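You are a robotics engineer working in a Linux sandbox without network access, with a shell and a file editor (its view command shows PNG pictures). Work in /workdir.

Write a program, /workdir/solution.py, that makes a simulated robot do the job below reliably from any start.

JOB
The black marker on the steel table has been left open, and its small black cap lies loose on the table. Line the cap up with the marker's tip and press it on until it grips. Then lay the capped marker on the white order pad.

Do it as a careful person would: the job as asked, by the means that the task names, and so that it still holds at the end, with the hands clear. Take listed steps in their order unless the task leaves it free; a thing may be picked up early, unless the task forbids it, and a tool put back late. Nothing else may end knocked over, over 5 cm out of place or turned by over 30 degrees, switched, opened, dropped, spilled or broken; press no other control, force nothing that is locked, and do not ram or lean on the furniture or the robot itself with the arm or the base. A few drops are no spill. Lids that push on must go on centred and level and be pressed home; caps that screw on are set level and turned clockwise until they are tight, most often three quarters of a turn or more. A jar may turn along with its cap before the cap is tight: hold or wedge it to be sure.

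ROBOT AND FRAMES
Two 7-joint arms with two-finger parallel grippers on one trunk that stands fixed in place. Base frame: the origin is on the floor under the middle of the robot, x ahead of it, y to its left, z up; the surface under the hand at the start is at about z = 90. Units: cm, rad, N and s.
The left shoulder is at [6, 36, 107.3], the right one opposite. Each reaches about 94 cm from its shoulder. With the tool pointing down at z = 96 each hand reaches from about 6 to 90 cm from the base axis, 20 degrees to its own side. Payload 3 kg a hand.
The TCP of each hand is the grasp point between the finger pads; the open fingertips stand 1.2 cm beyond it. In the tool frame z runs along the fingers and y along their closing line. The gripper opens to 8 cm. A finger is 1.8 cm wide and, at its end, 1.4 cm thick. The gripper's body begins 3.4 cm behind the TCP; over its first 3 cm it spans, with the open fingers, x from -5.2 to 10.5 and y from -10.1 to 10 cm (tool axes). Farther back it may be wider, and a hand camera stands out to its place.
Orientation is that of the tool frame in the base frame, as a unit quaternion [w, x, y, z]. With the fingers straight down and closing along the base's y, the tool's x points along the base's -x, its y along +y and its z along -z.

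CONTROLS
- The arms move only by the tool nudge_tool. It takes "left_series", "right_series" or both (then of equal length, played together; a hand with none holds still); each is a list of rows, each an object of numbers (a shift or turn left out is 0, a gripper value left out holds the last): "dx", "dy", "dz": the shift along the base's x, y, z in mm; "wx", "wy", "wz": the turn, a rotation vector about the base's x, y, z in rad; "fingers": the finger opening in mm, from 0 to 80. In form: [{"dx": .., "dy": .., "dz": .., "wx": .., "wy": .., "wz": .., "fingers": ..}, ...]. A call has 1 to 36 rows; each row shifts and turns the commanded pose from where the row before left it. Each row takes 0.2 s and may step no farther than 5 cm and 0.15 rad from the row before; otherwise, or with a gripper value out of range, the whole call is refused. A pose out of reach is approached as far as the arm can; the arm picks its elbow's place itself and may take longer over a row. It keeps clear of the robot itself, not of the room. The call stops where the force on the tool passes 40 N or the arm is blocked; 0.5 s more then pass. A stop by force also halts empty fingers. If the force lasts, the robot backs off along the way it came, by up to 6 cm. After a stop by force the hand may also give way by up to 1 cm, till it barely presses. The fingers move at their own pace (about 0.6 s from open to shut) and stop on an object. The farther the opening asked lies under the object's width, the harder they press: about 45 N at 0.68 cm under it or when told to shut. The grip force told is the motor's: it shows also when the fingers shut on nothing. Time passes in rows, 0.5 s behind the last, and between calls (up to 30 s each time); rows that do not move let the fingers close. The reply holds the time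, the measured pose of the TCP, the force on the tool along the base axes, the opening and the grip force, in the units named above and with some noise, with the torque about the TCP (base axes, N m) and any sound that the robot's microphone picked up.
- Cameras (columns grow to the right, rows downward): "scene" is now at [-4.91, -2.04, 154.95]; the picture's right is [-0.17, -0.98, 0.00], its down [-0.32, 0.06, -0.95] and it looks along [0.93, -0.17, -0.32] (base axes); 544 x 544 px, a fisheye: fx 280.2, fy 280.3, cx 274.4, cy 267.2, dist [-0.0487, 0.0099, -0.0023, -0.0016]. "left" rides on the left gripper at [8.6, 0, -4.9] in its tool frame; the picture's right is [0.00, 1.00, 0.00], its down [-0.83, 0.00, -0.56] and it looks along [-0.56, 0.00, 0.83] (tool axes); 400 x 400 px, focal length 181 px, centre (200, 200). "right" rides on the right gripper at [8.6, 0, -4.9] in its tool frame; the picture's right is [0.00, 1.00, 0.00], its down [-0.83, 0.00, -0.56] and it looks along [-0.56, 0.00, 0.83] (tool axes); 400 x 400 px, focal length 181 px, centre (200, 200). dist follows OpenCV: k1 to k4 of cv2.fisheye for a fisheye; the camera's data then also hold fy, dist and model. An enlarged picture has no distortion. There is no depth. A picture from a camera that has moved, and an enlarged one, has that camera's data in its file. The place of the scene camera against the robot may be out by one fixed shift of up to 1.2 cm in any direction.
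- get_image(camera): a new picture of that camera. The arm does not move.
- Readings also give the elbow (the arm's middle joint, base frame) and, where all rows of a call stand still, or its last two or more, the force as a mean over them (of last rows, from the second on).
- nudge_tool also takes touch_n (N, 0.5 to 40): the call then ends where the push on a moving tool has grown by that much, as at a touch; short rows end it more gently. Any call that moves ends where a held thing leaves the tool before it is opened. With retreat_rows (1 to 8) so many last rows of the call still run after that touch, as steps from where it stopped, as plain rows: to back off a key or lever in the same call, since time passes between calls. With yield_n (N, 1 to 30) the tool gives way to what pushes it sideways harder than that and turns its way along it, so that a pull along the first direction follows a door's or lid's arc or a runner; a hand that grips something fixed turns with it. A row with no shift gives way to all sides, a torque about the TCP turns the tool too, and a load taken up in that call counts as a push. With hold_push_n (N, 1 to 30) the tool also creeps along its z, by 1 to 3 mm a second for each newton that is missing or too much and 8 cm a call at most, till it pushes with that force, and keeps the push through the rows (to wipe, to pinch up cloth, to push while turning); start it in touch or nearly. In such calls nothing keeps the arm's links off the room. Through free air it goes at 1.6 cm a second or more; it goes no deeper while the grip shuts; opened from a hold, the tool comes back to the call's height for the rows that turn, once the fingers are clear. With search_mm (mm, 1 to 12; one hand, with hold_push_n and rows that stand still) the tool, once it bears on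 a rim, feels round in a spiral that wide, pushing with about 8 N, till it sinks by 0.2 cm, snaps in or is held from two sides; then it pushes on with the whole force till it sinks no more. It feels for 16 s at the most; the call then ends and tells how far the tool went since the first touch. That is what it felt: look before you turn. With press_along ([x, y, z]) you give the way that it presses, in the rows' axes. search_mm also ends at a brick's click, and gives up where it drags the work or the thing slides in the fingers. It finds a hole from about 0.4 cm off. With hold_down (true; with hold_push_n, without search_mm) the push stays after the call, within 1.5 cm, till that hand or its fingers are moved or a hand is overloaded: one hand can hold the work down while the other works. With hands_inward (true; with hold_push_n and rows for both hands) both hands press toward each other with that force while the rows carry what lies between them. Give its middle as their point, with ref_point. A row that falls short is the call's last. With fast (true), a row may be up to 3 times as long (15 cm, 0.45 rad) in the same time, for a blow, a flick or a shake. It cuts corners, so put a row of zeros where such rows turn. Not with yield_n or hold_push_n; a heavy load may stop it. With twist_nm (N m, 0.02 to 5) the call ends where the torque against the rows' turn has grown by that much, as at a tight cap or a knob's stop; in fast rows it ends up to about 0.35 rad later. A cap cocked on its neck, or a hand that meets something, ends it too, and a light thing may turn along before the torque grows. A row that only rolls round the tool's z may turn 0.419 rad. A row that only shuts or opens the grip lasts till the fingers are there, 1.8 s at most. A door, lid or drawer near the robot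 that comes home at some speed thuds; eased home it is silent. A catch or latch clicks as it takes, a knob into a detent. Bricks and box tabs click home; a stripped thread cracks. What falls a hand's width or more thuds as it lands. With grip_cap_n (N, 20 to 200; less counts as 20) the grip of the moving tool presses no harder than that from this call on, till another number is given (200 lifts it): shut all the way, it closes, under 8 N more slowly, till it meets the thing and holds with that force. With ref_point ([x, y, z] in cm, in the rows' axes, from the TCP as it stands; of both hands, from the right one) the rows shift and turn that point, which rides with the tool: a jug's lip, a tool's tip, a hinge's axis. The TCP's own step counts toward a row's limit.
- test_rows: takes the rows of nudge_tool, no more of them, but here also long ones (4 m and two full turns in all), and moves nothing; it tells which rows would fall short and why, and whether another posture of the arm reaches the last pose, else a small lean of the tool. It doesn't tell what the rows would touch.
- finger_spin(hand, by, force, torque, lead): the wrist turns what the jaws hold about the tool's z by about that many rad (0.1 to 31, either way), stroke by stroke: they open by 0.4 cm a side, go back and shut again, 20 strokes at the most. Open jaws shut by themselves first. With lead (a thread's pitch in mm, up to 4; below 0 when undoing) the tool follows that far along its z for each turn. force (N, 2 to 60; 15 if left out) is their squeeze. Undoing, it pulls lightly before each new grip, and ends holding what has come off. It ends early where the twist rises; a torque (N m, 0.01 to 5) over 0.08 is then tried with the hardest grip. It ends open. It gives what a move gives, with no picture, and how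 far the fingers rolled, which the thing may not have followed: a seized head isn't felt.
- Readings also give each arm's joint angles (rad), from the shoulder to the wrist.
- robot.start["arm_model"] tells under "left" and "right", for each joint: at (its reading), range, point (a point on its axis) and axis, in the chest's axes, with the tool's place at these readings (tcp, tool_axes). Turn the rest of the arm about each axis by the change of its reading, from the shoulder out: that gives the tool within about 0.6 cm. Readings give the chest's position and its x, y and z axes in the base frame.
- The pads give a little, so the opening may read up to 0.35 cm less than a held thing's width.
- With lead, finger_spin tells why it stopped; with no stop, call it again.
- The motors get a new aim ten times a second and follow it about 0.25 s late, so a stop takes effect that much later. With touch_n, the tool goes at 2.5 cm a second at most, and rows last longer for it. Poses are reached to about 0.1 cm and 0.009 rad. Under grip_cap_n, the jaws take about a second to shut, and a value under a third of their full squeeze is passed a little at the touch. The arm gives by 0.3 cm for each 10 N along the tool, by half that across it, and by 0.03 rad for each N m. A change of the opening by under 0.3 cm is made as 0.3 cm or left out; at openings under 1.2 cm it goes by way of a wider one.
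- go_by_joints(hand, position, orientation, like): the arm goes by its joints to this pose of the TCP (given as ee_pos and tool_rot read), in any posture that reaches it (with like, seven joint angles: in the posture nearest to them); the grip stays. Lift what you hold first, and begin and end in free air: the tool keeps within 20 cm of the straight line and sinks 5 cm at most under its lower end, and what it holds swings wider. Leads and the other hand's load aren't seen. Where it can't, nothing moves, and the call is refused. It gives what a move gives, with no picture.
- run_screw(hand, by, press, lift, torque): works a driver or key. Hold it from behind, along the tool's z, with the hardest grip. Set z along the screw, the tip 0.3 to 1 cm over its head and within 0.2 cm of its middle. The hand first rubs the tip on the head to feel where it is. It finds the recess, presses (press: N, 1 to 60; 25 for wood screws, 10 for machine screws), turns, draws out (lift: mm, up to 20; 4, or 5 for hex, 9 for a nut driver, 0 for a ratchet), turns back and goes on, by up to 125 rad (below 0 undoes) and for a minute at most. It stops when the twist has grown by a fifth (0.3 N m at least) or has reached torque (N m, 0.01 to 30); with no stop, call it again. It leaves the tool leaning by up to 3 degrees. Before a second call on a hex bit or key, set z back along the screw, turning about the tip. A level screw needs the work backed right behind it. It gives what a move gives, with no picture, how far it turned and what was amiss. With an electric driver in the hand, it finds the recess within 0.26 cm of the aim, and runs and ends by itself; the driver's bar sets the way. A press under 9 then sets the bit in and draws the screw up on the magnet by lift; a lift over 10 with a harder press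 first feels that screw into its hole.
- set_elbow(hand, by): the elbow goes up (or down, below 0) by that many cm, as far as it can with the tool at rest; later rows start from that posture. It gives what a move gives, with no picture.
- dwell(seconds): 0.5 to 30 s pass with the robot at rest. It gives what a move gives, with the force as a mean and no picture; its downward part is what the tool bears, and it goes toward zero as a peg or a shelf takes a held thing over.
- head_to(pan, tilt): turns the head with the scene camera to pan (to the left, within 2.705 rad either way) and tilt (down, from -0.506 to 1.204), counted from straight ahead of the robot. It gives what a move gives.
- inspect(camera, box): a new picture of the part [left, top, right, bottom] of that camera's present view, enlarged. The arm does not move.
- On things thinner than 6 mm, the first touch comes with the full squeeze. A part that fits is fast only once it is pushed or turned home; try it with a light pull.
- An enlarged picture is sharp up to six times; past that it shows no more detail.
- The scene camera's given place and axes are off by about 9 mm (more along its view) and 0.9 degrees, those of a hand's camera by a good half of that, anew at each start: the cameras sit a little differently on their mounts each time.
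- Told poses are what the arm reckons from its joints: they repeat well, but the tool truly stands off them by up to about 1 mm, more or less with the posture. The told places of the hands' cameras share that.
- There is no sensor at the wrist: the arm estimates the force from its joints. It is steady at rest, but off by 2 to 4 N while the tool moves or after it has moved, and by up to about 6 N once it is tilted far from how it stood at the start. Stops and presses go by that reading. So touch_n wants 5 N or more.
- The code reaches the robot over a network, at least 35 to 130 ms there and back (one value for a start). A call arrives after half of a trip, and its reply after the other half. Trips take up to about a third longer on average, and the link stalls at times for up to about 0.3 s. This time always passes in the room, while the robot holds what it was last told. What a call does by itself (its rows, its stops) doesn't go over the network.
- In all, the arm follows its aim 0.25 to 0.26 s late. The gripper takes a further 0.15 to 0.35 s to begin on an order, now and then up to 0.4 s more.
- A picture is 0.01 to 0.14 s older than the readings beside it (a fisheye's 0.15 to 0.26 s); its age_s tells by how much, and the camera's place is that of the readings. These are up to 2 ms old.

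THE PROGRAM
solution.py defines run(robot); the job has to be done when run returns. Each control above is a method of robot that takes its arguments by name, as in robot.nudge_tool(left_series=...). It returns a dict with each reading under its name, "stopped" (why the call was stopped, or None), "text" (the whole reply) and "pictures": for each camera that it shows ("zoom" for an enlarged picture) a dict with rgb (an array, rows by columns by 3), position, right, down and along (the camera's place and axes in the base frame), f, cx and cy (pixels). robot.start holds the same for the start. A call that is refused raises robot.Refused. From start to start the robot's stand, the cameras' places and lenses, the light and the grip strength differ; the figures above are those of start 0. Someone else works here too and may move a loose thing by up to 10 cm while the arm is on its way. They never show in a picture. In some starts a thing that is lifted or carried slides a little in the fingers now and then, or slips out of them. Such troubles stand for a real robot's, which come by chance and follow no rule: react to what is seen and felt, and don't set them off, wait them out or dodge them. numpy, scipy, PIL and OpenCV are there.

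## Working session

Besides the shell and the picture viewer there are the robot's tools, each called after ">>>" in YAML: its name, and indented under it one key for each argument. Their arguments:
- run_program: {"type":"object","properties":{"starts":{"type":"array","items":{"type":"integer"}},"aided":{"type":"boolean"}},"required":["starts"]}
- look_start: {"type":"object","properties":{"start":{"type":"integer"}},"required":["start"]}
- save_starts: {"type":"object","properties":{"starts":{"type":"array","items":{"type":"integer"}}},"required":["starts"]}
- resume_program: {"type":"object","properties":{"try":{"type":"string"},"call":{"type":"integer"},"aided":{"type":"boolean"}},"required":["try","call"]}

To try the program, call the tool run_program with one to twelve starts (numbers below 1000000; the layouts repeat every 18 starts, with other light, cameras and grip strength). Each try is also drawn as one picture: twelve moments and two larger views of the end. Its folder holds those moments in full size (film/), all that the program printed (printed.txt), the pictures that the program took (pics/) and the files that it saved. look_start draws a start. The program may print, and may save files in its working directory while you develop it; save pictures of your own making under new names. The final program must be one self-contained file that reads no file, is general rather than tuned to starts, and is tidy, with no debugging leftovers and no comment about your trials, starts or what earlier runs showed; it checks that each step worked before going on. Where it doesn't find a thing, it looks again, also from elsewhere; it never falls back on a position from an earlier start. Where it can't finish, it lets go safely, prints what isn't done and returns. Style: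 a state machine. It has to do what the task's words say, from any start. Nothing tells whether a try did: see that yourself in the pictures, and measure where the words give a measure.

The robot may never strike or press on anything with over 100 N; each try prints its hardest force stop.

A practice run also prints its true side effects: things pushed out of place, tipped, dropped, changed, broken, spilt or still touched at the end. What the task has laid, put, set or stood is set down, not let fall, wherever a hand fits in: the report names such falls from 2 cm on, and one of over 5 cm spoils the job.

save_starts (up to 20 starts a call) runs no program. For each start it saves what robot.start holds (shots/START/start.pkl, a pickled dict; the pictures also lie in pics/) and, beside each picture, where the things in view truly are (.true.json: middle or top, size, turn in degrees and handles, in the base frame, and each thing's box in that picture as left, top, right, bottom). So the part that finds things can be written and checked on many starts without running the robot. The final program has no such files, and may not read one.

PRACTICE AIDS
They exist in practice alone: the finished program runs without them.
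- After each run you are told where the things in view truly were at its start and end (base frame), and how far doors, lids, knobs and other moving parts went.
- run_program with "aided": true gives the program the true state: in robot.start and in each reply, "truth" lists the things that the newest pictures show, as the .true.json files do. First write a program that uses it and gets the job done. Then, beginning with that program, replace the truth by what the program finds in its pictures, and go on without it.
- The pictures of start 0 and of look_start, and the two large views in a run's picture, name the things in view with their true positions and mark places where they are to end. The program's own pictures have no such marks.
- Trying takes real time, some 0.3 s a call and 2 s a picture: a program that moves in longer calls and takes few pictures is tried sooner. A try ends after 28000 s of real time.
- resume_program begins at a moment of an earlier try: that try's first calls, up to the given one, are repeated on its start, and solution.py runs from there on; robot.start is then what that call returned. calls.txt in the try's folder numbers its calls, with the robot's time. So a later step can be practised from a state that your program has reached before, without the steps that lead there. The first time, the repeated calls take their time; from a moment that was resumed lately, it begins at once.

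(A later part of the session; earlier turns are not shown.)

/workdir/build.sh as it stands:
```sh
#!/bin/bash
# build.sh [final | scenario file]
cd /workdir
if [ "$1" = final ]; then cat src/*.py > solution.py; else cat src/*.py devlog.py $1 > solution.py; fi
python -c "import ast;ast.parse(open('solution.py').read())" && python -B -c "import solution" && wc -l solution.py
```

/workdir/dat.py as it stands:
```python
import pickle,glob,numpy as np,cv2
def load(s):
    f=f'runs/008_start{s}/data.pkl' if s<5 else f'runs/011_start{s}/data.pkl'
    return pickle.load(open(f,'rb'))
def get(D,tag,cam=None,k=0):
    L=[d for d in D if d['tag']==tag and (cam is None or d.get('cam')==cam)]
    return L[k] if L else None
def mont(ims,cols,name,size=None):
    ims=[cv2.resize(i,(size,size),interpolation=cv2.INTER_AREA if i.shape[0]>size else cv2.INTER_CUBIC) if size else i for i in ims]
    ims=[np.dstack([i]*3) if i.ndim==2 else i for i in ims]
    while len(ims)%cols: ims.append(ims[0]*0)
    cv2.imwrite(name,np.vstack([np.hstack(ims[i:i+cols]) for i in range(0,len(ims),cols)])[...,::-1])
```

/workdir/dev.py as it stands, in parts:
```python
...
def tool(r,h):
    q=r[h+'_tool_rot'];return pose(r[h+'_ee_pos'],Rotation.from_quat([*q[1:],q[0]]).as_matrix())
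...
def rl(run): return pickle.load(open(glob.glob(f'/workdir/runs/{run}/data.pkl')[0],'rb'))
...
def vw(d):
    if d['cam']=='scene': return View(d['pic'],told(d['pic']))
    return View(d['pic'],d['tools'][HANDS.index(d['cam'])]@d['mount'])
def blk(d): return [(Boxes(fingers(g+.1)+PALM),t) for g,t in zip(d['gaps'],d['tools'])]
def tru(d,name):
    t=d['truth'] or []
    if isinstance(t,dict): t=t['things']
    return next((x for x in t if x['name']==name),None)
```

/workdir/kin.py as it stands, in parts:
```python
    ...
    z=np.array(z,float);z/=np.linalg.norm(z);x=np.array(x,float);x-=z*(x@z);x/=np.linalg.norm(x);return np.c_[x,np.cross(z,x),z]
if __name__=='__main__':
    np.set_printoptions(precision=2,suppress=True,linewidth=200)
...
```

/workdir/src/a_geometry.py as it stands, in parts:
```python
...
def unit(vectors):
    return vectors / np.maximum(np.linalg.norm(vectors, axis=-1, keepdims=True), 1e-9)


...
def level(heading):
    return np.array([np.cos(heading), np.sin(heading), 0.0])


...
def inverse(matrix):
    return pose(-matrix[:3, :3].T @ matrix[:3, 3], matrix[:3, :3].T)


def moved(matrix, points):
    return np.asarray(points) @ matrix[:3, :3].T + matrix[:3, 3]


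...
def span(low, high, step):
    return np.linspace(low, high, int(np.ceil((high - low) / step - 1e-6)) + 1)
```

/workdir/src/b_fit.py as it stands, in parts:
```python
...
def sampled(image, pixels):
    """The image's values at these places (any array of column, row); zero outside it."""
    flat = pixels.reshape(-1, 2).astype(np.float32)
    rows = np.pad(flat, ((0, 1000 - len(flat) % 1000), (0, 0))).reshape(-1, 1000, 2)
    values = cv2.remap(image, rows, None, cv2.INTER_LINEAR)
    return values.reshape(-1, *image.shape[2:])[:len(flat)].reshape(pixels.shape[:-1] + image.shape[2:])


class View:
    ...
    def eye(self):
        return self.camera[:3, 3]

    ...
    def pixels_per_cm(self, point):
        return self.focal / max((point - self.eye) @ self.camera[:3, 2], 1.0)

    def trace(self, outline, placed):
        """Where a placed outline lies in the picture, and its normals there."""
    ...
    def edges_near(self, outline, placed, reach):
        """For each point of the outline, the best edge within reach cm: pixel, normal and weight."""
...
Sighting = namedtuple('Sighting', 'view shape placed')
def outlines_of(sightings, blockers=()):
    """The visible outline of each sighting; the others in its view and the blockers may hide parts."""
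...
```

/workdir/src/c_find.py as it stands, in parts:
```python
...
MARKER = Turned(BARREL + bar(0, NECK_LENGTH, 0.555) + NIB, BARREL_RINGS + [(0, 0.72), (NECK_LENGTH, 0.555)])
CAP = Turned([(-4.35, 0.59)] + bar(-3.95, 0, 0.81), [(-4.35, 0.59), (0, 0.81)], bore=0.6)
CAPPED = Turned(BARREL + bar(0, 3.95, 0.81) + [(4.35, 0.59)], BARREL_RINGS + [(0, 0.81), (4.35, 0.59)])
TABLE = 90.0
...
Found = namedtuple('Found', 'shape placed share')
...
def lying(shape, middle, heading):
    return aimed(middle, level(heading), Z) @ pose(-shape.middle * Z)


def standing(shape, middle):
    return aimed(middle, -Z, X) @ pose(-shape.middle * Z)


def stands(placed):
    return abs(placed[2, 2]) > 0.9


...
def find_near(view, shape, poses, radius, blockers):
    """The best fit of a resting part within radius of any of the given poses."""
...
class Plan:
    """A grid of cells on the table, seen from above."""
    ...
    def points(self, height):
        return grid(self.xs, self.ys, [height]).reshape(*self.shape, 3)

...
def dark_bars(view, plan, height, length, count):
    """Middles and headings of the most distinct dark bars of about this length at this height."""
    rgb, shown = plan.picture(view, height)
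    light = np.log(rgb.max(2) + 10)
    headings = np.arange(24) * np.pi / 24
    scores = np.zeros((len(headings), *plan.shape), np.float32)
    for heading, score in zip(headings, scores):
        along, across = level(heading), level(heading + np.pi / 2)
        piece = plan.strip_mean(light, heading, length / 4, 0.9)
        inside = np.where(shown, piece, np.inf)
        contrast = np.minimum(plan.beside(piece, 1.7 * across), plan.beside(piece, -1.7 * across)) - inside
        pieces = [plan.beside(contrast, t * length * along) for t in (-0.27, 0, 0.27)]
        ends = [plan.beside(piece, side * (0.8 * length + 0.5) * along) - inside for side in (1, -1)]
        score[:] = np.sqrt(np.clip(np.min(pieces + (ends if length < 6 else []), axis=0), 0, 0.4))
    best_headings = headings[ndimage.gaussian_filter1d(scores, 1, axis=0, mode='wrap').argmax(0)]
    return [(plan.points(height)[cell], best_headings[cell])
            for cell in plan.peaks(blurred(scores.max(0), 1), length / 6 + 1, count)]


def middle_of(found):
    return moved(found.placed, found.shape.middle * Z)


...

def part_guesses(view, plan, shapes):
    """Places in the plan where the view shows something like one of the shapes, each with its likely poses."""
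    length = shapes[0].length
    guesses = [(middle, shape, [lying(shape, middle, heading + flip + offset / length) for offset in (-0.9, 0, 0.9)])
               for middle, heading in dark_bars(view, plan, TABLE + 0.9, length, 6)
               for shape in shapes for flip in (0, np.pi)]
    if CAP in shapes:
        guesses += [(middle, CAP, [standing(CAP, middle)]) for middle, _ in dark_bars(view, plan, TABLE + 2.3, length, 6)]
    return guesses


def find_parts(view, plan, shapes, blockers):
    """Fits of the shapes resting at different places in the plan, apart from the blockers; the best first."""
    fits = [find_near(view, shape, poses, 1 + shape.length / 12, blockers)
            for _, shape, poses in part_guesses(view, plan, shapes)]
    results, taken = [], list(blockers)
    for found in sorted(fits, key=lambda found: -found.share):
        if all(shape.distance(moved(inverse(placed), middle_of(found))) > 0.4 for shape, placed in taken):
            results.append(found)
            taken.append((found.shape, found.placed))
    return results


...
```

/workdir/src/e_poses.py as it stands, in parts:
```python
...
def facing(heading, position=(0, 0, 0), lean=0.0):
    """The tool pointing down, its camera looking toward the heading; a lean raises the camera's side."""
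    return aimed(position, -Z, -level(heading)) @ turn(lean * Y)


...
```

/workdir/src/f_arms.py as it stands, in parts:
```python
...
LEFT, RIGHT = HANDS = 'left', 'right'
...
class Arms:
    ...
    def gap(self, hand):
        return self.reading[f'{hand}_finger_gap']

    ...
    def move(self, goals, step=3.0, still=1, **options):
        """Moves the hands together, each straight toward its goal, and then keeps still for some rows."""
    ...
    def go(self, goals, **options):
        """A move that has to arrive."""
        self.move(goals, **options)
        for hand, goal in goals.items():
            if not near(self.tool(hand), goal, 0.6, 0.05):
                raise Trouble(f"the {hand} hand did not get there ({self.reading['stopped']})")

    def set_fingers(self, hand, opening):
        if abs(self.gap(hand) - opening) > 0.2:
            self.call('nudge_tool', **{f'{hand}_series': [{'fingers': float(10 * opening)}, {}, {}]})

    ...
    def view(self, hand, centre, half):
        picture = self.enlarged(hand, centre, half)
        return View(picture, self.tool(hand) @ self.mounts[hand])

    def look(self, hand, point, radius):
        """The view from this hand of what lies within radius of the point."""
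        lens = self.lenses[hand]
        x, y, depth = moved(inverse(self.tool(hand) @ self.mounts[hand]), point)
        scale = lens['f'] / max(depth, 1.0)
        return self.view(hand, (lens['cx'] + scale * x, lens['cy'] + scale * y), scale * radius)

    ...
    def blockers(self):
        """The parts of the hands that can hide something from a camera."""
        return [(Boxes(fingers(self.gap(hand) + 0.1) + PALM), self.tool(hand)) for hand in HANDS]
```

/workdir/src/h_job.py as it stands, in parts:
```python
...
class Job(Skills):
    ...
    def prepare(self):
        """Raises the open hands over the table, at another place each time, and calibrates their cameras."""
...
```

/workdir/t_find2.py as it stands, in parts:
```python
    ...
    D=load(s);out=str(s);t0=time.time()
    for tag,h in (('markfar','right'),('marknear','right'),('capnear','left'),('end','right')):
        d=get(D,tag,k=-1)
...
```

View /tmp/a.png

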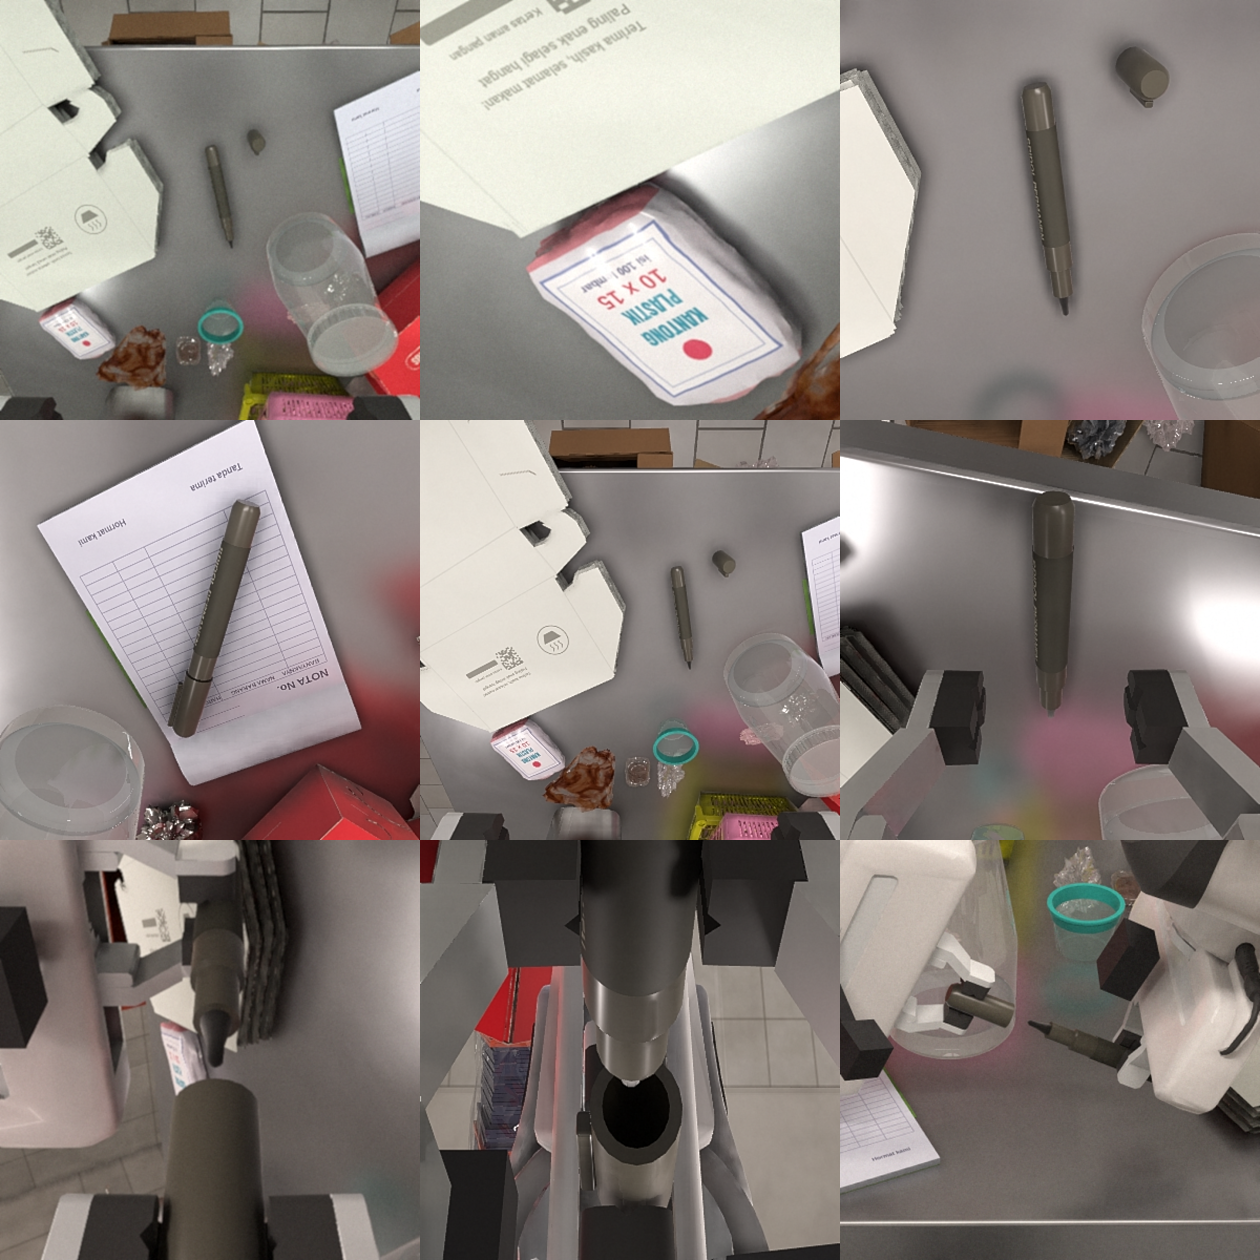

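```bash
cd /workdir; python - <<'E'
s=open('src/c_find.py').read()
a=s.index('def part_guesses(');b=s.index('def find_parts(')
s=s[:a]+'''def part_guesses(view, plan, shapes):
    """Places in the plan where the view shows something like one of the shapes, each with its likely poses."""
    length, count = shapes[0].length, min(12, round(len(plan.xs) * plan.step / shapes[0].length) + 1)
    guesses = [(shape, [lying(shape, middle, heading + flip + offset / length) for offset in (-0.9, 0, 0.9)])
               for middle, heading in dark_bars(view, plan, TABLE + 0.9, length, count)
               for shape in shapes for flip in (0, np.pi)]
    if CAP in shapes:
        guesses += [(CAP, [standing(CAP, middle)]) for middle, _ in dark_bars(view, plan, TABLE + 2.3, 2.6, count)]
    return guesses


'''+s[b:]
s=s.replace("for _, shape, poses in part_guesses","for shape, poses in part_guesses")
s=s.replace("side * (0.8 * length + 0.5) * along","side * (0.5 * length + 2.0) * along")
s=s.replace("score[:] = np.sqrt(np.clip(np.min(pieces + (ends if length < 6 else []), axis=0), 0, 0.4))",
"least = np.maximum(np.min(pieces + (ends if length < 6 else []), axis=0), 0)\n        score[:] = least / (least + 0.15)")
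open('src/c_find.py','w').write(s)
E
cat > sc_neg.py <<'E'


def scenario(job):
    """Dev: hard negatives, then topple the cap and photograph it."""
    arms = job.arms
    job.prepare()
    def true(name):
        t = arms.reading['truth']; t = t['things'] if isinstance(t, dict) else t
        return next((x for x in t if x['name'] == name), None)
    for hand in HANDS:
        point = arms.tool(hand)[:3, 3] * [1, 1, 0] + [8, 0, TABLE]
        wide = arms.look(hand, point, 27)
        if hand == RIGHT: cap = np.array(true('marker cap')['centre'])
        for shape, count in ((MARKER, 3), (CAP, 6)):
            for guess in find_parts(wide, Plan(point, 32, 0.3), [shape], arms.blockers())[:count]:
                arms.look(hand, middle_of(guess), 0.6 * shape.length + 3.5)
    arms.go({RIGHT: facing(0, (46, -33, 120))})
    arms.set_fingers(LEFT, 0)
    rng = np.random.default_rng(int(abs(arms.robot.start['left_ee_pos'][0]) * 100))
    d = level(rng.uniform(0.2, 1.5))
    arms.go({LEFT: facing(0, cap - 3.2 * d + 8 * Z)})
    arms.go({LEFT: facing(0, (cap - 3.2 * d) * [1, 1, 0] + 94.6 * Z)})
    arms.move({LEFT: facing(0, (cap + 0.8 * d) * [1, 1, 0] + 94.6 * Z)}, step=1.0)
    arms.go({LEFT: facing(0, cap + 8 * Z)})
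    arms.set_fingers(LEFT, 4)
    arms.go({LEFT: facing(0, cap + [-6, 0, 22])})
    arms.look(LEFT, cap, 17); t = true('marker cap'); print(t); cap = np.array(t['centre'])
    arms.look(LEFT, cap, 6.1)
    for off in ([-10, -8, 29], [0, 12, 33], [-2.5, 0, 6.5]):
        arms.go({LEFT: facing(0, cap + off + [0, 0, 0])}, still=2)
        arms.look(LEFT, cap, 6.1)
E
./build.sh sc_neg.py
```

```text
1562 solution.py
```

>>> run_program:
  starts: [4,7,9,14]
  aided: true

```text
start 4: the program ran to its end; ended at 45 s after 44 calls; force stops 0; side effects: marker/cap tipped; picture: runs/016_start4/film.png
truly, at the start (base frame, cm): marker middle [74.3, -9.5, 90.7], turned -78.0 degrees; order pad middle [70.8, 11.8, 90.7], turned -66.0 degrees; corner tab middle [64.8, -23.5, 92.5], turned to 0.0 degrees (shut 89.0, open 0.0); corner tab middle [65.0, -23.5, 92.5], turned to -0.0 degrees (shut 89.0, open 0.0); lid side flap middle [72.7, -19.8, 92.5], turned to -0.0 degrees (shut 101.0, open 0.0); lid side flap middle [72.6, -20.1, 92.3], turned to 0.0 degrees (shut 101.0, open 0.0); lid side flap middle [73.0, -20.4, 92.3], turned to -0.0 degrees (shut 101.0, open 0.0); side wall panel middle [56.8, -27.8, 92.5], turned to -0.0 degrees (shut 80.0, open 0.0); side wall panel middle [56.6, -27.9, 92.5], turned to -0.0 degrees (shut 80.0, open 0.0); side wall panel middle [57.1, -28.1, 92.4], turned to -0.0 degrees (shut 80.0, open 0.0); side wall panel middle [56.5, -28.4, 92.3], turned to 0.0 degrees (shut 80.0, open 0.0); marker cap middle [67.1, -6.0, 92.1], turned -90.0 degrees; box lid middle [67.9, 33.2, 96.1], turned to 98.4 degrees (shut 98.0, open 0.0); back wall panel middle [70.4, -34.8, 92.5], turned to -0.1 degrees (shut 83.0, open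 0.0); stiff spare blank middle [68.6, -35.8, 92.0], turned -61.0 degrees; stiff spare blank middle [68.4, -35.9, 91.9], turned -62.0 degrees
truly, at the end (base frame, cm): marker middle [74.3, -9.5, 90.7], turned -78.0 degrees; order pad middle [70.8, 11.8, 90.7], turned -66.0 degrees; marker cap middle [68.8, -4.3, 90.8], turned -57.0 degrees; frosted bottle middle [80.9, 1.7, 99.4], turned -70.0 degrees; lid side flap middle [72.7, -19.8, 92.5], turned to -0.0 degrees (shut 101.0, open 0.0); bottle cap middle [80.9, 1.7, 108.5], turned -70.0 degrees; corner tab middle [64.8, -23.5, 92.5], turned to 0.0 degrees (shut 89.0, open 0.0); crumpled wrapper middle [87.5, 8.3, 91.1], turned -80.0 degrees; side wall panel middle [56.6, -27.9, 92.5], turned to -0.0 degrees (shut 80.0, open 0.0); teal-rimmed cup middle [91.6, -9.6, 92.3], turned -90.0 degrees; corner tab middle [48.3, -32.0, 92.5], turned to 0.0 degrees (shut 89.0, open 0.0); corner tab middle [48.5, -31.7, 92.5], turned to 0.0 degrees (shut 89.0, open 0.0); fried-chicken box middle [86.7, 15.4, 97.9], turned -44.0 degrees; corner tab middle [48.2, -32.5, 92.3], turned to 0.0 degrees (shut 89.0, open 0.0); box lid middle [79.1, -30.3, 92.5], turned to 0.0 degrees (shut 97.0, open 0.0); front wall panel middle [54.1, -43.1, 92.5], turned to 0.0 degrees (shut 83.0, open 0.0)
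truly, parts that move: corner tab turns from 89 (shut) to 0 (open) degrees: 0 at the start, 0 to 0 on the way, 0 at the end; corner tab turns from 89 (shut) to 0 (open) degrees: -0 at the start, -0 to -0 on the way, -0 at the end; lid side flap turns from 101 (shut) to 0 (open) degrees: -0 at the start, -0 to -0 on the way, -0 at the end; lid side flap turns from 101 (shut) to 0 (open) degrees: 0 at the start, 0 to 0 on the way, 0 at the end; lid side flap turns from 101 (shut) to 0 (open) degrees: -0 at the start, -0 to -0 on the way, -0 at the end; side wall panel turns from 80 (shut) to 0 (open) degrees: -0 at the start, -0 to -0 on the way, -0 at the end; side wall panel turns from 80 (shut) to 0 (open) degrees: -0 at the start, -0 to -0 on the way, -0 at the end; side wall panel turns from 80 (shut) to 0 (open) degrees: -0 at the start, -0 to -0 on the way, -0 at the end

start 7: the program ran to its end; ended at 43 s after 44 calls; force stops 0; side effects: marker/cap tipped; picture: runs/016_start7/film.png
truly, at the start (base frame, cm): marker middle [74.3, -9.5, 90.7], turned -78.0 degrees; order pad middle [70.8, 11.8, 90.7], turned -66.0 degrees; box lid middle [67.9, 33.2, 96.1], turned to 98.4 degrees (shut 98.0, open 0.0); fried-chicken box middle [70.8, 34.4, 95.9], turned -67.0 degrees; corner tab middle [64.8, -23.5, 92.5], turned to 0.0 degrees (shut 89.0, open 0.0); corner tab middle [65.0, -23.5, 92.5], turned to -0.0 degrees (shut 89.0, open 0.0); side wall panel middle [56.8, -27.8, 92.5], turned to -0.0 degrees (shut 80.0, open 0.0); side wall panel middle [56.6, -27.9, 92.5], turned to -0.0 degrees (shut 80.0, open 0.0); lid side flap middle [72.7, -19.8, 92.5], turned to -0.0 degrees (shut 101.0, open 0.0); side wall panel middle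 [56.5, -28.4, 92.3], turned to 0.0 degrees (shut 80.0, open 0.0); fried-chicken box middle [86.7, 15.4, 97.9], turned -44.0 degrees; bottle cap middle [80.9, 1.7, 108.5], turned -70.0 degrees; marker cap middle [67.1, -6.0, 92.1], turned -90.0 degrees; back wall panel middle [70.4, -34.8, 92.5], turned to -0.1 degrees (shut 83.0, open 0.0); frosted bottle middle [80.9, 1.7, 99.4], turned -70.0 degrees; stiff spare blank middle [68.6, -35.8, 92.0], turned -61.0 degrees
truly, at the end (base frame, cm): marker middle [65.7, -10.2, 90.8], turned -78.0 degrees; order pad middle [70.8, 11.8, 90.7], turned -66.0 degrees; marker cap middle [67.9, -4.0, 90.8], turned -22.0 degrees; frosted bottle middle [80.9, 1.7, 99.4], turned -70.0 degrees; lid side flap middle [72.7, -19.8, 92.5], turned to -0.0 degrees (shut 101.0, open 0.0); corner tab middle [64.8, -23.5, 92.5], turned to 0.0 degrees (shut 89.0, open 0.0); side wall panel middle [56.6, -27.9, 92.5], turned to -0.0 degrees (shut 80.0, open 0.0); crumpled wrapper middle [87.5, 8.3, 91.1], turned -80.0 degrees; teal-rimmed cup middle [91.6, -9.6, 92.3], turned -90.0 degrees; corner tab middle [48.3, -32.0, 92.5], turned to 0.0 degrees (shut 89.0, open 0.0); corner tab middle [48.5, -31.7, 92.5], turned to 0.0 degrees (shut 89.0, open 0.0); corner tab middle [48.2, -32.5, 92.3], turned to 0.0 degrees (shut 89.0, open 0.0); fried-chicken box middle [86.7, 15.4, 97.9], turned -44.0 degrees; box lid middle [79.1, -30.3, 92.5], turned to 0.0 degrees (shut 97.0, open 0.0); front wall panel middle [54.1, -43.1, 92.5], turned to 0.0 degrees (shut 83.0, open 0.0); front wall panel middle [54.0, -43.5, 92.3], turned to 0.0 degrees (shut 83.0, open 0.0)
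truly, parts that move: box lid turns from 98 (shut) to 0 (open) degrees: 98.4 at the start, 98.4 to 98.4 on the way, 98.4 at the end; corner tab turns from 89 (shut) to 0 (open) degrees: 0 at the start, 0 to 0 on the way, 0 at the end; corner tab turns from 89 (shut) to 0 (open) degrees: -0 at the start, -0 to -0 on the way, -0 at the end; side wall panel turns from 80 (shut) to 0 (open) degrees: -0 at the start, -0 to -0 on the way, -0 at the end; side wall panel turns from 80 (shut) to 0 (open) degrees: -0 at the start, -0 to -0 on the way, -0 at the end; lid side flap turns from 101 (shut) to 0 (open) degrees: -0 at the start, -0 to -0 on the way, -0 at the end; side wall panel turns from 80 (shut) to 0 (open) degrees: 0 at the start, 0 to 0 on the way, 0 at the end; back wall panel turns from 83 (shut) to 0 (open) degrees: -0.1 at the start, -0.1 to -0.1 on the way, -0.1 at the end

start 9: the program ran to its end; ended at 45 s after 44 calls; force stops 0; side effects: marker/cap tipped; picture: runs/016_start9/film.png
truly, at the start (base frame, cm): marker middle [69.3, -14.5, 90.7], turned -78.0 degrees; order pad middle [65.8, 6.8, 90.7], turned -66.0 degrees; box lid middle [62.9, 28.2, 96.1], turned to 98.4 degrees (shut 98.0, open 0.0); fried-chicken box middle [65.8, 29.4, 95.9], turned -67.0 degrees; corner tab middle [59.8, -28.5, 92.5], turned to 0.0 degrees (shut 89.0, open 0.0); corner tab middle [60.0, -28.5, 92.5], turned to -0.0 degrees (shut 89.0, open 0.0); bottle cap middle [75.9, -3.3, 108.5], turned -70.0 degrees; lid side flap middle [67.7, -24.8, 92.5], turned to -0.0 degrees (shut 101.0, open 0.0); lid side flap middle [67.6, -25.1, 92.3], turned to 0.0 degrees (shut 101.0, open 0.0); back wall panel middle [65.4, -39.8, 92.5],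 turned to -0.1 degrees (shut 83.0, open 0.0); side wall panel middle [52.1, -33.1, 92.4], turned to -0.0 degrees (shut 80.0, open 0.0); side wall panel middle [51.8, -32.8, 92.5], turned to -0.0 degrees (shut 80.0, open 0.0); side wall panel middle [51.6, -32.9, 92.5], turned to -0.0 degrees (shut 80.0, open 0.0); stiff spare blank middle [63.6, -41.1, 92.2], turned -62.0 degrees; stiff spare blank middle [63.6, -40.8, 92.0], turned -61.0 degrees; stiff spare blank middle [63.4, -40.9, 91.9], turned -62.0 degrees
truly, at the end (base frame, cm): marker middle [69.3, -14.5, 90.7], turned -78.0 degrees; order pad middle [65.8, 6.8, 90.7], turned -66.0 degrees; marker cap middle [63.7, -9.6, 90.8], turned -58.0 degrees; frosted bottle middle [75.9, -3.3, 99.4], turned -70.0 degrees; lid side flap middle [67.7, -24.8, 92.5], turned to -0.0 degrees (shut 101.0, open 0.0); corner tab middle [59.8, -28.5, 92.5], turned to 0.0 degrees (shut 89.0, open 0.0); bottle cap middle [75.9, -3.3, 108.5], turned -70.0 degrees; side wall panel middle [51.8, -32.8, 92.5], turned to -0.0 degrees (shut 80.0, open 0.0); side wall panel middle [51.6, -32.9, 92.5], turned to -0.0 degrees (shut 80.0, open 0.0); crumpled wrapper middle [82.5, 3.3, 91.1], turned -80.0 degrees; teal-rimmed cup middle [86.6, -14.6, 92.3], turned -90.0 degrees; corner tab middle [43.3, -37.0, 92.5], turned to 0.0 degrees (shut 89.0, open 0.0); corner tab middle [43.5, -36.7, 92.5], turned to 0.0 degrees (shut 89.0, open 0.0); fried-chicken box middle [81.7, 10.4, 97.9], turned -44.0 degrees; corner tab middle [43.2, -37.5, 92.3], turned to 0.0 degrees (shut 89.0, open 0.0); crumpled wrapper middle [87.4, -0.7, 90.7], turned -80.0 degrees
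truly, parts that move: box lid turns from 98 (shut) to 0 (open) degrees: 98.4 at the start, 98.4 to 98.4 on the way, 98.4 at the end; corner tab turns from 89 (shut) to 0 (open) degrees: 0 at the start, 0 to 0 on the way, 0 at the end; corner tab turns from 89 (shut) to 0 (open) degrees: -0 at the start, -0 to -0 on the way, -0 at the end; lid side flap turns from 101 (shut) to 0 (open) degrees: -0 at the start, -0 to -0 on the way, -0 at the end; lid side flap turns from 101 (shut) to 0 (open) degrees: 0 at the start, 0 to 0 on the way, 0 at the end; back wall panel turns from 83 (shut) to 0 (open) degrees: -0.1 at the start, -0.1 to -0.1 on the way, -0.1 at the end; side wall panel turns from 80 (shut) to 0 (open) degrees: -0 at the start, -0 to -0 on the way, -0 at the end; side wall panel turns from 80 (shut) to 0 (open) degrees: -0 at the start, -0 to -0 on the way, -0 at the end

start 14: the program ran to its end; ended at 43 s after 44 calls; force stops 0; side effects: marker/cap tipped; picture: runs/016_start14/film.png
truly, at the start (base frame, cm): marker middle [69.3, -9.5, 90.7], turned -78.0 degrees; order pad middle [65.8, 11.8, 90.7], turned -66.0 degrees; box lid middle [62.9, 33.2, 96.1], turned to 98.4 degrees (shut 98.0, open 0.0); corner tab middle [59.8, -23.5, 92.5], turned to 0.0 degrees (shut 89.0, open 0.0); corner tab middle [60.0, -23.4, 92.5], turned to -0.0 degrees (shut 89.0, open 0.0); lid side flap middle [67.8, -19.8, 92.5], turned to -0.0 degrees (shut 101.0, open 0.0); side wall panel middle [51.8, -27.8, 92.5], turned to -0.0 degrees (shut 80.0, open 0.0); side wall panel middle [51.6, -27.9, 92.5], turned to -0.0 degrees (shut 80.0, open 0.0); bottle cap middle [75.9, 1.7, 108.5], turned -70.0 degrees; side wall panel middle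 [51.5, -28.4, 92.3], turned to 0.0 degrees (shut 80.0, open 0.0); fried-chicken box middle [65.8, 34.4, 95.9], turned -67.0 degrees; marker cap middle [62.1, -6.0, 92.1], turned -90.0 degrees; back wall panel middle [65.4, -34.8, 92.5], turned to -0.1 degrees (shut 83.0, open 0.0); stiff spare blank middle [63.6, -36.1, 92.2], turned -62.0 degrees; stiff spare blank middle [63.6, -35.8, 92.0], turned -61.0 degrees; stiff spare blank middle [63.4, -35.8, 91.9], turned -62.0 degrees
truly, at the end (base frame, cm): marker middle [77.4, -8.1, 90.8], turned -78.0 degrees; order pad middle [65.8, 11.8, 90.7], turned -66.0 degrees; marker cap middle [62.9, -4.1, 90.8], turned -22.0 degrees; frosted bottle middle [75.9, 1.7, 99.4], turned -70.0 degrees; lid side flap middle [67.8, -19.8, 92.5], turned to -0.0 degrees (shut 101.0, open 0.0); corner tab middle [59.8, -23.5, 92.5], turned to 0.0 degrees (shut 89.0, open 0.0); bottle cap middle [75.9, 1.7, 108.5], turned -70.0 degrees; side wall panel middle [51.8, -27.8, 92.5], turned to -0.0 degrees (shut 80.0, open 0.0); side wall panel middle [51.6, -27.9, 92.5], turned to -0.0 degrees (shut 80.0, open 0.0); crumpled wrapper middle [82.5, 8.3, 91.1], turned -80.0 degrees; teal-rimmed cup middle [86.6, -9.6, 92.3], turned -90.0 degrees; corner tab middle [43.3, -32.0, 92.5], turned to 0.0 degrees (shut 89.0, open 0.0); corner tab middle [43.5, -31.7, 92.5], turned to 0.0 degrees (shut 89.0, open 0.0); corner tab middle [43.2, -32.5, 92.3], turned to 0.0 degrees (shut 89.0, open 0.0); fried-chicken box middle [81.7, 15.5, 97.9], turned -44.0 degrees; front wall panel middle [49.1, -43.1, 92.5], turned to 0.0 degrees (shut 83.0, open 0.0)
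truly, parts that move: box lid turns from 98 (shut) to 0 (open) degrees: 98.4 at the start, 98.4 to 98.4 on the way, 98.4 at the end; corner tab turns from 89 (shut) to 0 (open) degrees: 0 at the start, 0 to 0 on the way, 0 at the end; corner tab turns from 89 (shut) to 0 (open) degrees: -0 at the start, -0 to -0 on the way, -0 at the end; lid side flap turns from 101 (shut) to 0 (open) degrees: -0 at the start, -0 to -0 on the way, -0 at the end; side wall panel turns from 80 (shut) to 0 (open) degrees: -0 at the start, -0 to -0 on the way, -0 at the end; side wall panel turns from 80 (shut) to 0 (open) degrees: -0 at the start, -0 to -0 on the way, -0 at the end; side wall panel turns from 80 (shut) to 0 (open) degrees: 0 at the start, 0 to 0 on the way, 0 at the end; back wall panel turns from 83 (shut) to 0 (open) degrees: -0.1 at the start, -0.1 to -0.1 on the way, -0.1 at the end
```

```bash
cd /workdir; cat > t_set.py <<'E'
from dev import *
import dev,sys
CAL=pickle.load(open('cal.pkl','rb'))
def items():
    for run in sorted(glob.glob('runs/01[56]_*')):
        for d in rl(run[5:]):
            if 'pic' in d and d['cam']!='scene' and d['n']>8 and d['gaps'][HANDS.index(d['cam'])]>2.5:
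                yield (run[5:],d['n']),d
    for s in range(1,17):
        for x in load(s):
            if x['tag'] in ('markfar','marknear','markin','end','capnear','capin'):
                h=x['cam'];yield (s,x['tag']),dict(cam=h,pic=x['pic'],tools=[tool(x['r'],k) for k in HANDS],gaps=[x['r'][k+'_finger_gap'] for k in HANDS],mount=CAL[s,h],truth=list(x['truth'].values()))
if __name__=='__main__':
  OUT=[]
  for i,(key,d) in enumerate(items()):
    if i%2!=int(sys.argv[1]): continue
    V=vw(d);ray=V.camera[:3,:3]@np.r_[(V.size/2-V.centre)/V.focal,1];c=V.eye+ray*(91-V.eye[2])/ray[2]
    ppc=V.pixels_per_cm(c);rad=min(200/ppc+2,32)
    if abs(d['pic']['f']-241)<4 or c[0]>100: continue
    m,k=tru(d,'marker'),tru(d,'marker cap');capped=m and k and np.linalg.norm(np.subtract(m['centre'],k['centre']))<6.2 and m['centre'][1]>3
    for shapes in ([CAPPED,MARKER] if capped else [MARKER],[CAP]):
        if shapes[0] is not CAP and rad<9: continue
        if shapes[0] is CAP and capped: continue
        for shape,poses in part_guesses(V,Plan(c,rad,.25 if rad<16 else .3),shapes):
            f=find_near(V,shape,poses,1+shape.length/12,blk(d))
            OUT.append((key,{MARKER:'M',CAP:'C',CAPPED:'D'}[shape],f.placed,f.share,bool(capped)))
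  pickle.dump(OUT,open(f'/tmp/set{sys.argv[1]}.pkl','wb'))
E
export OMP_NUM_THREADS=1; time (python t_set.py 0 & python t_set.py 1; wait)
```

```text
real	7m14.599s
user	14m16.239s
sys	0m1.652s
```

```bash
cd /workdir; cat > t_lab.py <<'E'
from t_set import *
S=pickle.load(open('/tmp/set0.pkl','rb'))+pickle.load(open('/tmp/set1.pkl','rb'))
I={}
for k,d in items(): I.setdefault(k,[]).append(d)
SH={'M':MARKER,'C':CAP,'D':CAPPED};R=[]
for key,s,placed,share,capped in S:
    if len(I[key])>1: continue
    d=I[key][0];f=Found(SH[s],placed,share);mid=middle_of(f);eye=vw.__globals__['inverse'](np.eye(4)) is None or (d['tools'][HANDS.index(d['cam'])]@d['mount'])[:3,3]
    m,k=tru(d,'marker'),tru(d,'marker cap');lab='F'
    def miss(c): c=np.array(c);return np.linalg.norm(np.cross(unit(c-eye),mid-eye))
    if s=='C':
        if m and miss(m['centre'])<7.5:
            ax=level(np.radians(m['yaw']+90));t=np.clip((mid-m['centre'])@ax,-6.7,6.7)
            if miss(m['centre']+t*ax)<1.3: lab='X'
        if k and miss(k['centre'])<2.5:
            up=k['tilt']<20;lab='W'
            if up==stands(placed) and miss(k['centre'])<.4:
                lab='T' if up else 'L' if placed[:3,2]@level(np.radians(k['yaw']-90))>.98 else 'R' if placed[:3,2]@level(np.radians(k['yaw']-90))<-.98 else 'W'
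    elif m and miss(m['centre'])<8:
        ax=level(np.radians(m['yaw']+90)) if not capped else unit(np.subtract(k['centre'],m['centre']));lab='W'
        c=np.array(m['centre'])+(.53*ax if capped else 0)
        if (s=='D')==capped and miss(c)<.5: lab='T' if placed[:3,2]@ax>.995 else 'R' if placed[:3,2]@ax<-.995 else 'W'
    R.append(dict(key=key,s=s,placed=placed,share=share,lab=lab,ppc=d['pic']['f']/np.linalg.norm(mid-eye)))
pickle.dump((R,{k:v[0] for k,v in I.items()}),open('/tmp/lab.pkl','wb'))
for s in 'MDC':
  for lab in 'TLRWF':
    for wide in (0,1):
        v=np.array([r['share'] for r in R if r['s']==s and r['lab']==lab and (r['ppc']<9)==wide])
        if len(v): print(s,lab,'wide' if wide else 'zoom',len(v),np.percentile(v,[0,10,50,90,99,100]))
E
python t_lab.py; python - <<'E'
import os;os.chdir('/workdir')
from dev import *
ims=[]
for s in (4,7,9,14):
    L=[d for d in rl(f'016_start{s}') if 'pic' in d][-5:]
    ims+=[L[k]['pic']['rgb'] for k in (1,2,4)]
mont(ims,6,'/tmp/a.png',250)
E
```

```text
M T zoom 77 [0.25 0.54 0.79 0.94 0.98 0.98]
M T wide 39 [0.59 0.79 0.94 0.96 0.97 0.97]
M R zoom 22 [0.27 0.3  0.5  0.6  0.85 0.85]
M W zoom 221 [0.   0.12 0.4  0.57 0.68 0.7 ]
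M W wide 64 [0.32 0.34 0.59 0.66 0.73 0.75]
M F zoom 809 [0.   0.11 0.24 0.4  0.56 0.61]
M F wide 444 [0.13 0.21 0.39 0.6  0.75 0.79]
D T zoom 13 [0.61 0.63 0.69 0.75 0.76 0.76]
D T wide 1 [0.77 0.77 0.77 0.77 0.77 0.77]
D R zoom 13 [0.63 0.65 0.73 0.77 0.83 0.83]
D R wide 1 [0.77 0.77 0.77 0.77 0.77 0.77]
D W zoom 7 [0.22 0.23 0.26 0.35 0.36 0.36]
D F zoom 82 [0.09 0.15 0.24 0.33 0.46 0.57]
D F wide 11 [0.19 0.22 0.34 0.37 0.38 0.38]
C T zoom 54 [0.   0.   0.96 1.   1.   1.  ]
C T wide 23 [0.  0.  0.  0.8 1.  1. ]
C L zoom 14 [0.6  0.67 0.81 0.87 0.89 0.89]
C R zoom 12 [0.65 0.71 0.81 0.86 0.88 0.89]
C W zoom 141 [0.   0.2  0.36 0.55 0.72 0.8 ]
C W wide 22 [0.32 0.34 0.37 0.56 0.61 0.61]
C F zoom 3098 [0.   0.11 0.31 0.58 0.77 1.  ]
C F wide 1631 [0.   0.27 0.55 0.76 0.94 1.  ]
```

View /tmp/a.png

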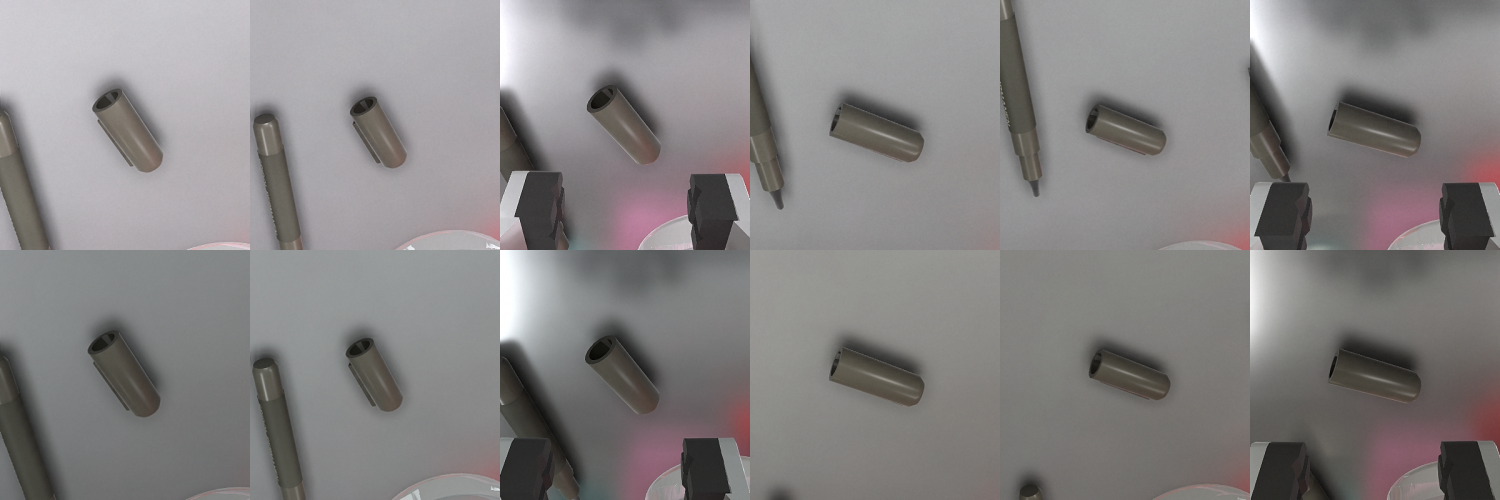

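```bash
cd /workdir; cat > t_feat.py <<'E'
from dev import *
R,I=pickle.load(open('/tmp/lab.pkl','rb'));SH={'M':MARKER,'C':CAP,'D':CAPPED}
def feats(view,shape,placed,blockers):
    full=shape.outline(moved(inverse(placed),view.eye))
    outline = outlines_of([Sighting(view,shape,placed)], blockers)[0]
    if (outline.darker!=0).sum()<8: return None
    pixels, normals = view.trace(outline, placed)
    edges, _, weights = view.edges_near(outline, placed, 0.12)
    ppc=view.pixels_per_cm(placed[:3,3])
    on=(np.linalg.norm(edges-pixels,axis=1)<max(1.2,.045*ppc))*np.minimum(1,weights/.35)
    rad=np.hypot(*outline.points.T[:2]);sil=(outline.darker!=0)&~(np.isclose(rad,shape.bore)&np.isclose(outline.points[:,2],shape.z[-1])&(shape.bore>0))
    out=(outline.darker[:,None]*normals)[sil];p=pixels[sil];z=outline.points[sil,2]
    side=np.cross(outline.points[sil], moved(inverse(placed), view.eye))[:, 2] > 0
    at_end = np.isclose(z, shape.z[0]) | np.isclose(z, shape.z[-1])
    stretch = np.where(at_end, -1 - (z > shape.middle), 2 * ((z - shape.z[0]) // 2.25) + side)
    def worst(v): return np.mean(sorted(v[stretch == k].mean() for k in np.unique(stretch) if (stretch == k).sum() >= 4)[:3] or [0])
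    inner=sampled(view.rgb,p[:,None]-out[:,None]*(ppc*rad[sil,None]*np.array([.25,.5,.8]))[...,None])
    prof=sampled(view.grey,p[:,None]+out[:,None]*(ppc*span(.15,1.35,.2))[:,None])
    ing=inner.mean(2);med=np.median(ing)
    nearer=np.log((prof[:,:2].max(1)+5)/(ing.min(1)+5));far=np.log((prof[:,3:].mean(1)+5)/(med+5));farmin=np.log((prof[:,3:].min(1)+5)/(med+5))
    col=np.median(inner.reshape(-1,3),0);chroma=np.ptp(col)/(col.mean()+10)
    dev_=np.abs(np.log((np.median(ing,1)+8)/(med+8)))
    colvar=np.linalg.norm((inner-inner.mean(2,keepdims=True))/(ing[...,None]+10)-(col-col.mean())/(col.mean()+10),axis=2).mean()
    return dict(vis=len(outline.points)/len(full.points),on=on[sil].mean(),onw=worst(on[sil]),inn=on[~sil].mean() if (~sil).sum()>3 else np.nan,
      near=(nearer>.05).mean(),far=(far>.12).mean(),farw=worst(far>.12),farmin=(farmin>.08).mean(),chroma=chroma,dev=dev_.mean(),colvar=colvar,dz=abs(moved(placed,shape.middle*Z)[2]-(92.17 if stands(placed) else 91.0)),med=med,
      clutter=np.median(prof[:,3:].std(1)/(prof[:,3:].mean(1)+5)),ringvar=np.mean(np.abs(far-np.median(far))))
last=None
R=[r for r in R if r['lab'] in 'TLR' or (r['lab']!='X' and (r['share']>.45 or r['share']==0))]
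for r in sorted(R,key=lambda r:str(r['key'])):
    if r['key']!=last: d=I[r['key']];V=vw(d);B=blk(d);last=r['key']
    r['f']=feats(V,SH[r['s']],r['placed'],B)
R=[r for r in R if r['f']]
pickle.dump(R,open('/tmp/feat.pkl','wb'))
K=list(R[0]['f']);print(' '*16+' '.join(f'{k:>14}' for k in K))
for s,lab in ('MT','MR','MW','MF','DT','DR','CT','CL','CR','CW','CF'):
    v=np.array([[r['f'][k] for k in K] for r in R if r['s']==s and r['lab']==lab and r['ppc']>=9])
    q=np.nanpercentile(v,[5,50,95],axis=0);print(s,lab,f'{len(v):5d}',' '*6,' '.join('%4.2f/%4.2f/%4.2f'%tuple(c) if c[2]<9 else '%4.0f/%4.0f/%4.0f'%tuple(c) for c in q.T))
E
OMP_NUM_THREADS=1 python t_feat.py 2>&1 | sed 's/0\./\./g'
```

```text
                           vis             on            onw            inn           near            far           farw         farmin         chroma            dev         colvar             dz            med        clutter        ringvar
M T    77        .76/1.00/1.00 .59/.90/.97 .11/.61/.91 .24/.82/.97 .97/1.00/1.00 .86/1.00/1.00 .46/1.00/1.00 .82/1.00/1.00 .05/.14/.20 .07/.08/.21 .02/.02/.04 .02/.24/.67   40/  69/  90 .01/.02/.03 .02/.07/.24
M R    22        .96/1.00/1.00 .44/.61/.93 .02/.24/.80 .03/.14/.95 .86/.92/1.00 .84/.97/1.00 .34/.90/1.00 .71/.90/.99 .05/.13/.20 .07/.11/.19 .02/.03/.05 .03/.30/1.36   35/  73/  93 .01/.02/.04 .05/.08/.29
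M W   103        .30/1.00/1.00 .38/.69/.79 .00/.27/.46 .13/.39/.78 .63/.91/.99 .46/.99/1.00 .24/.98/1.00 .46/.97/1.00 .04/.14/.21 .07/.11/.43 .01/.03/.06 .04/.40/1.29   39/  71/  95 .01/.02/.05 .03/.11/.31
M F    76        .43/.74/1.00 .20/.57/.71 .00/.16/.38 .02/.30/.54 .30/.86/.99 .07/.84/.99 .00/.58/.98 .03/.83/.99 .04/.72/1.33 .01/.16/.45 .01/.08/.37 .03/.34/2.79   56/  92/ 153 .00/.01/.03 .09/.20/.37
D T    13        1.00/1.00/1.00 .83/.90/.94 .21/.44/.65 .65/.87/.96 1.00/1.00/1.00 1.00/1.00/1.00 1.00/1.00/1.00 .99/1.00/1.00 .11/.17/.21 .08/.09/.12 .03/.05/.05 .54/.72/.88   57/  69/  76 .04/.04/.05 .08/.10/.11
D R    13        1.00/1.00/1.00 .84/.89/.93 .33/.55/.62 .21/.25/.35 1.00/1.00/1.00 1.00/1.00/1.00 1.00/1.00/1.00 .99/1.00/1.00 .11/.18/.21 .08/.09/.12 .03/.05/.05 .30/.41/.67   57/  70/  77 .04/.04/.04 .09/.11/.12
C T    54        1.00/1.00/1.00 .78/.99/1.00 .77/.96/1.00 .47/.73/1.00 .96/1.00/1.00 .81/1.00/1.00 .62/1.00/1.00 .66/1.00/1.00 .06/.14/.22 .02/.08/.12 .01/.02/.04 .01/.05/.38   39/  55/  93 .01/.02/.03 .02/.09/.46
C L    14        1.00/1.00/1.00 .74/.85/.97 .50/.72/.96 .75/.86/.95 .74/.98/1.00 1.00/1.00/1.00 .99/1.00/1.00 .96/1.00/1.00 .13/.16/.20 .08/.15/.29 .02/.03/.06 .15/.22/.35   63/  79/  97 .01/.01/.02 .02/.03/.07
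C R    12        1.00/1.00/1.00 .72/.82/.93 .50/.71/.88 .23/.80/1.00 .76/1.00/1.00 1.00/1.00/1.00 1.00/1.00/1.00 .98/1.00/1.00 .14/.16/.21 .07/.13/.22 .02/.03/.05 .08/.70/1.49   67/  80/  99 .01/.01/.03 .02/.03/.05
C W    49        1.00/1.00/1.00 .38/.49/.64 .19/.29/.44 .00/.22/.60 .81/1.00/1.00 .88/1.00/1.00 .69/1.00/1.00 .58/1.00/1.00 .08/.14/.22 .11/.13/.20 .01/.02/.05 .15/.53/1.35   43/  55/  95 .01/.01/.05 .07/.09/.29
C F   902        .30/1.00/1.00 .38/.62/.83 .21/.46/.77 .07/.40/.89 .57/.92/1.00 .00/.88/1.00 .00/.77/1.00 .00/.80/1.00 .03/.09/1.12 .03/.16/.39 .01/.03/.26 .03/.31/1.57   25/  82/ 187 .00/.02/.14 .04/.21/.58
```

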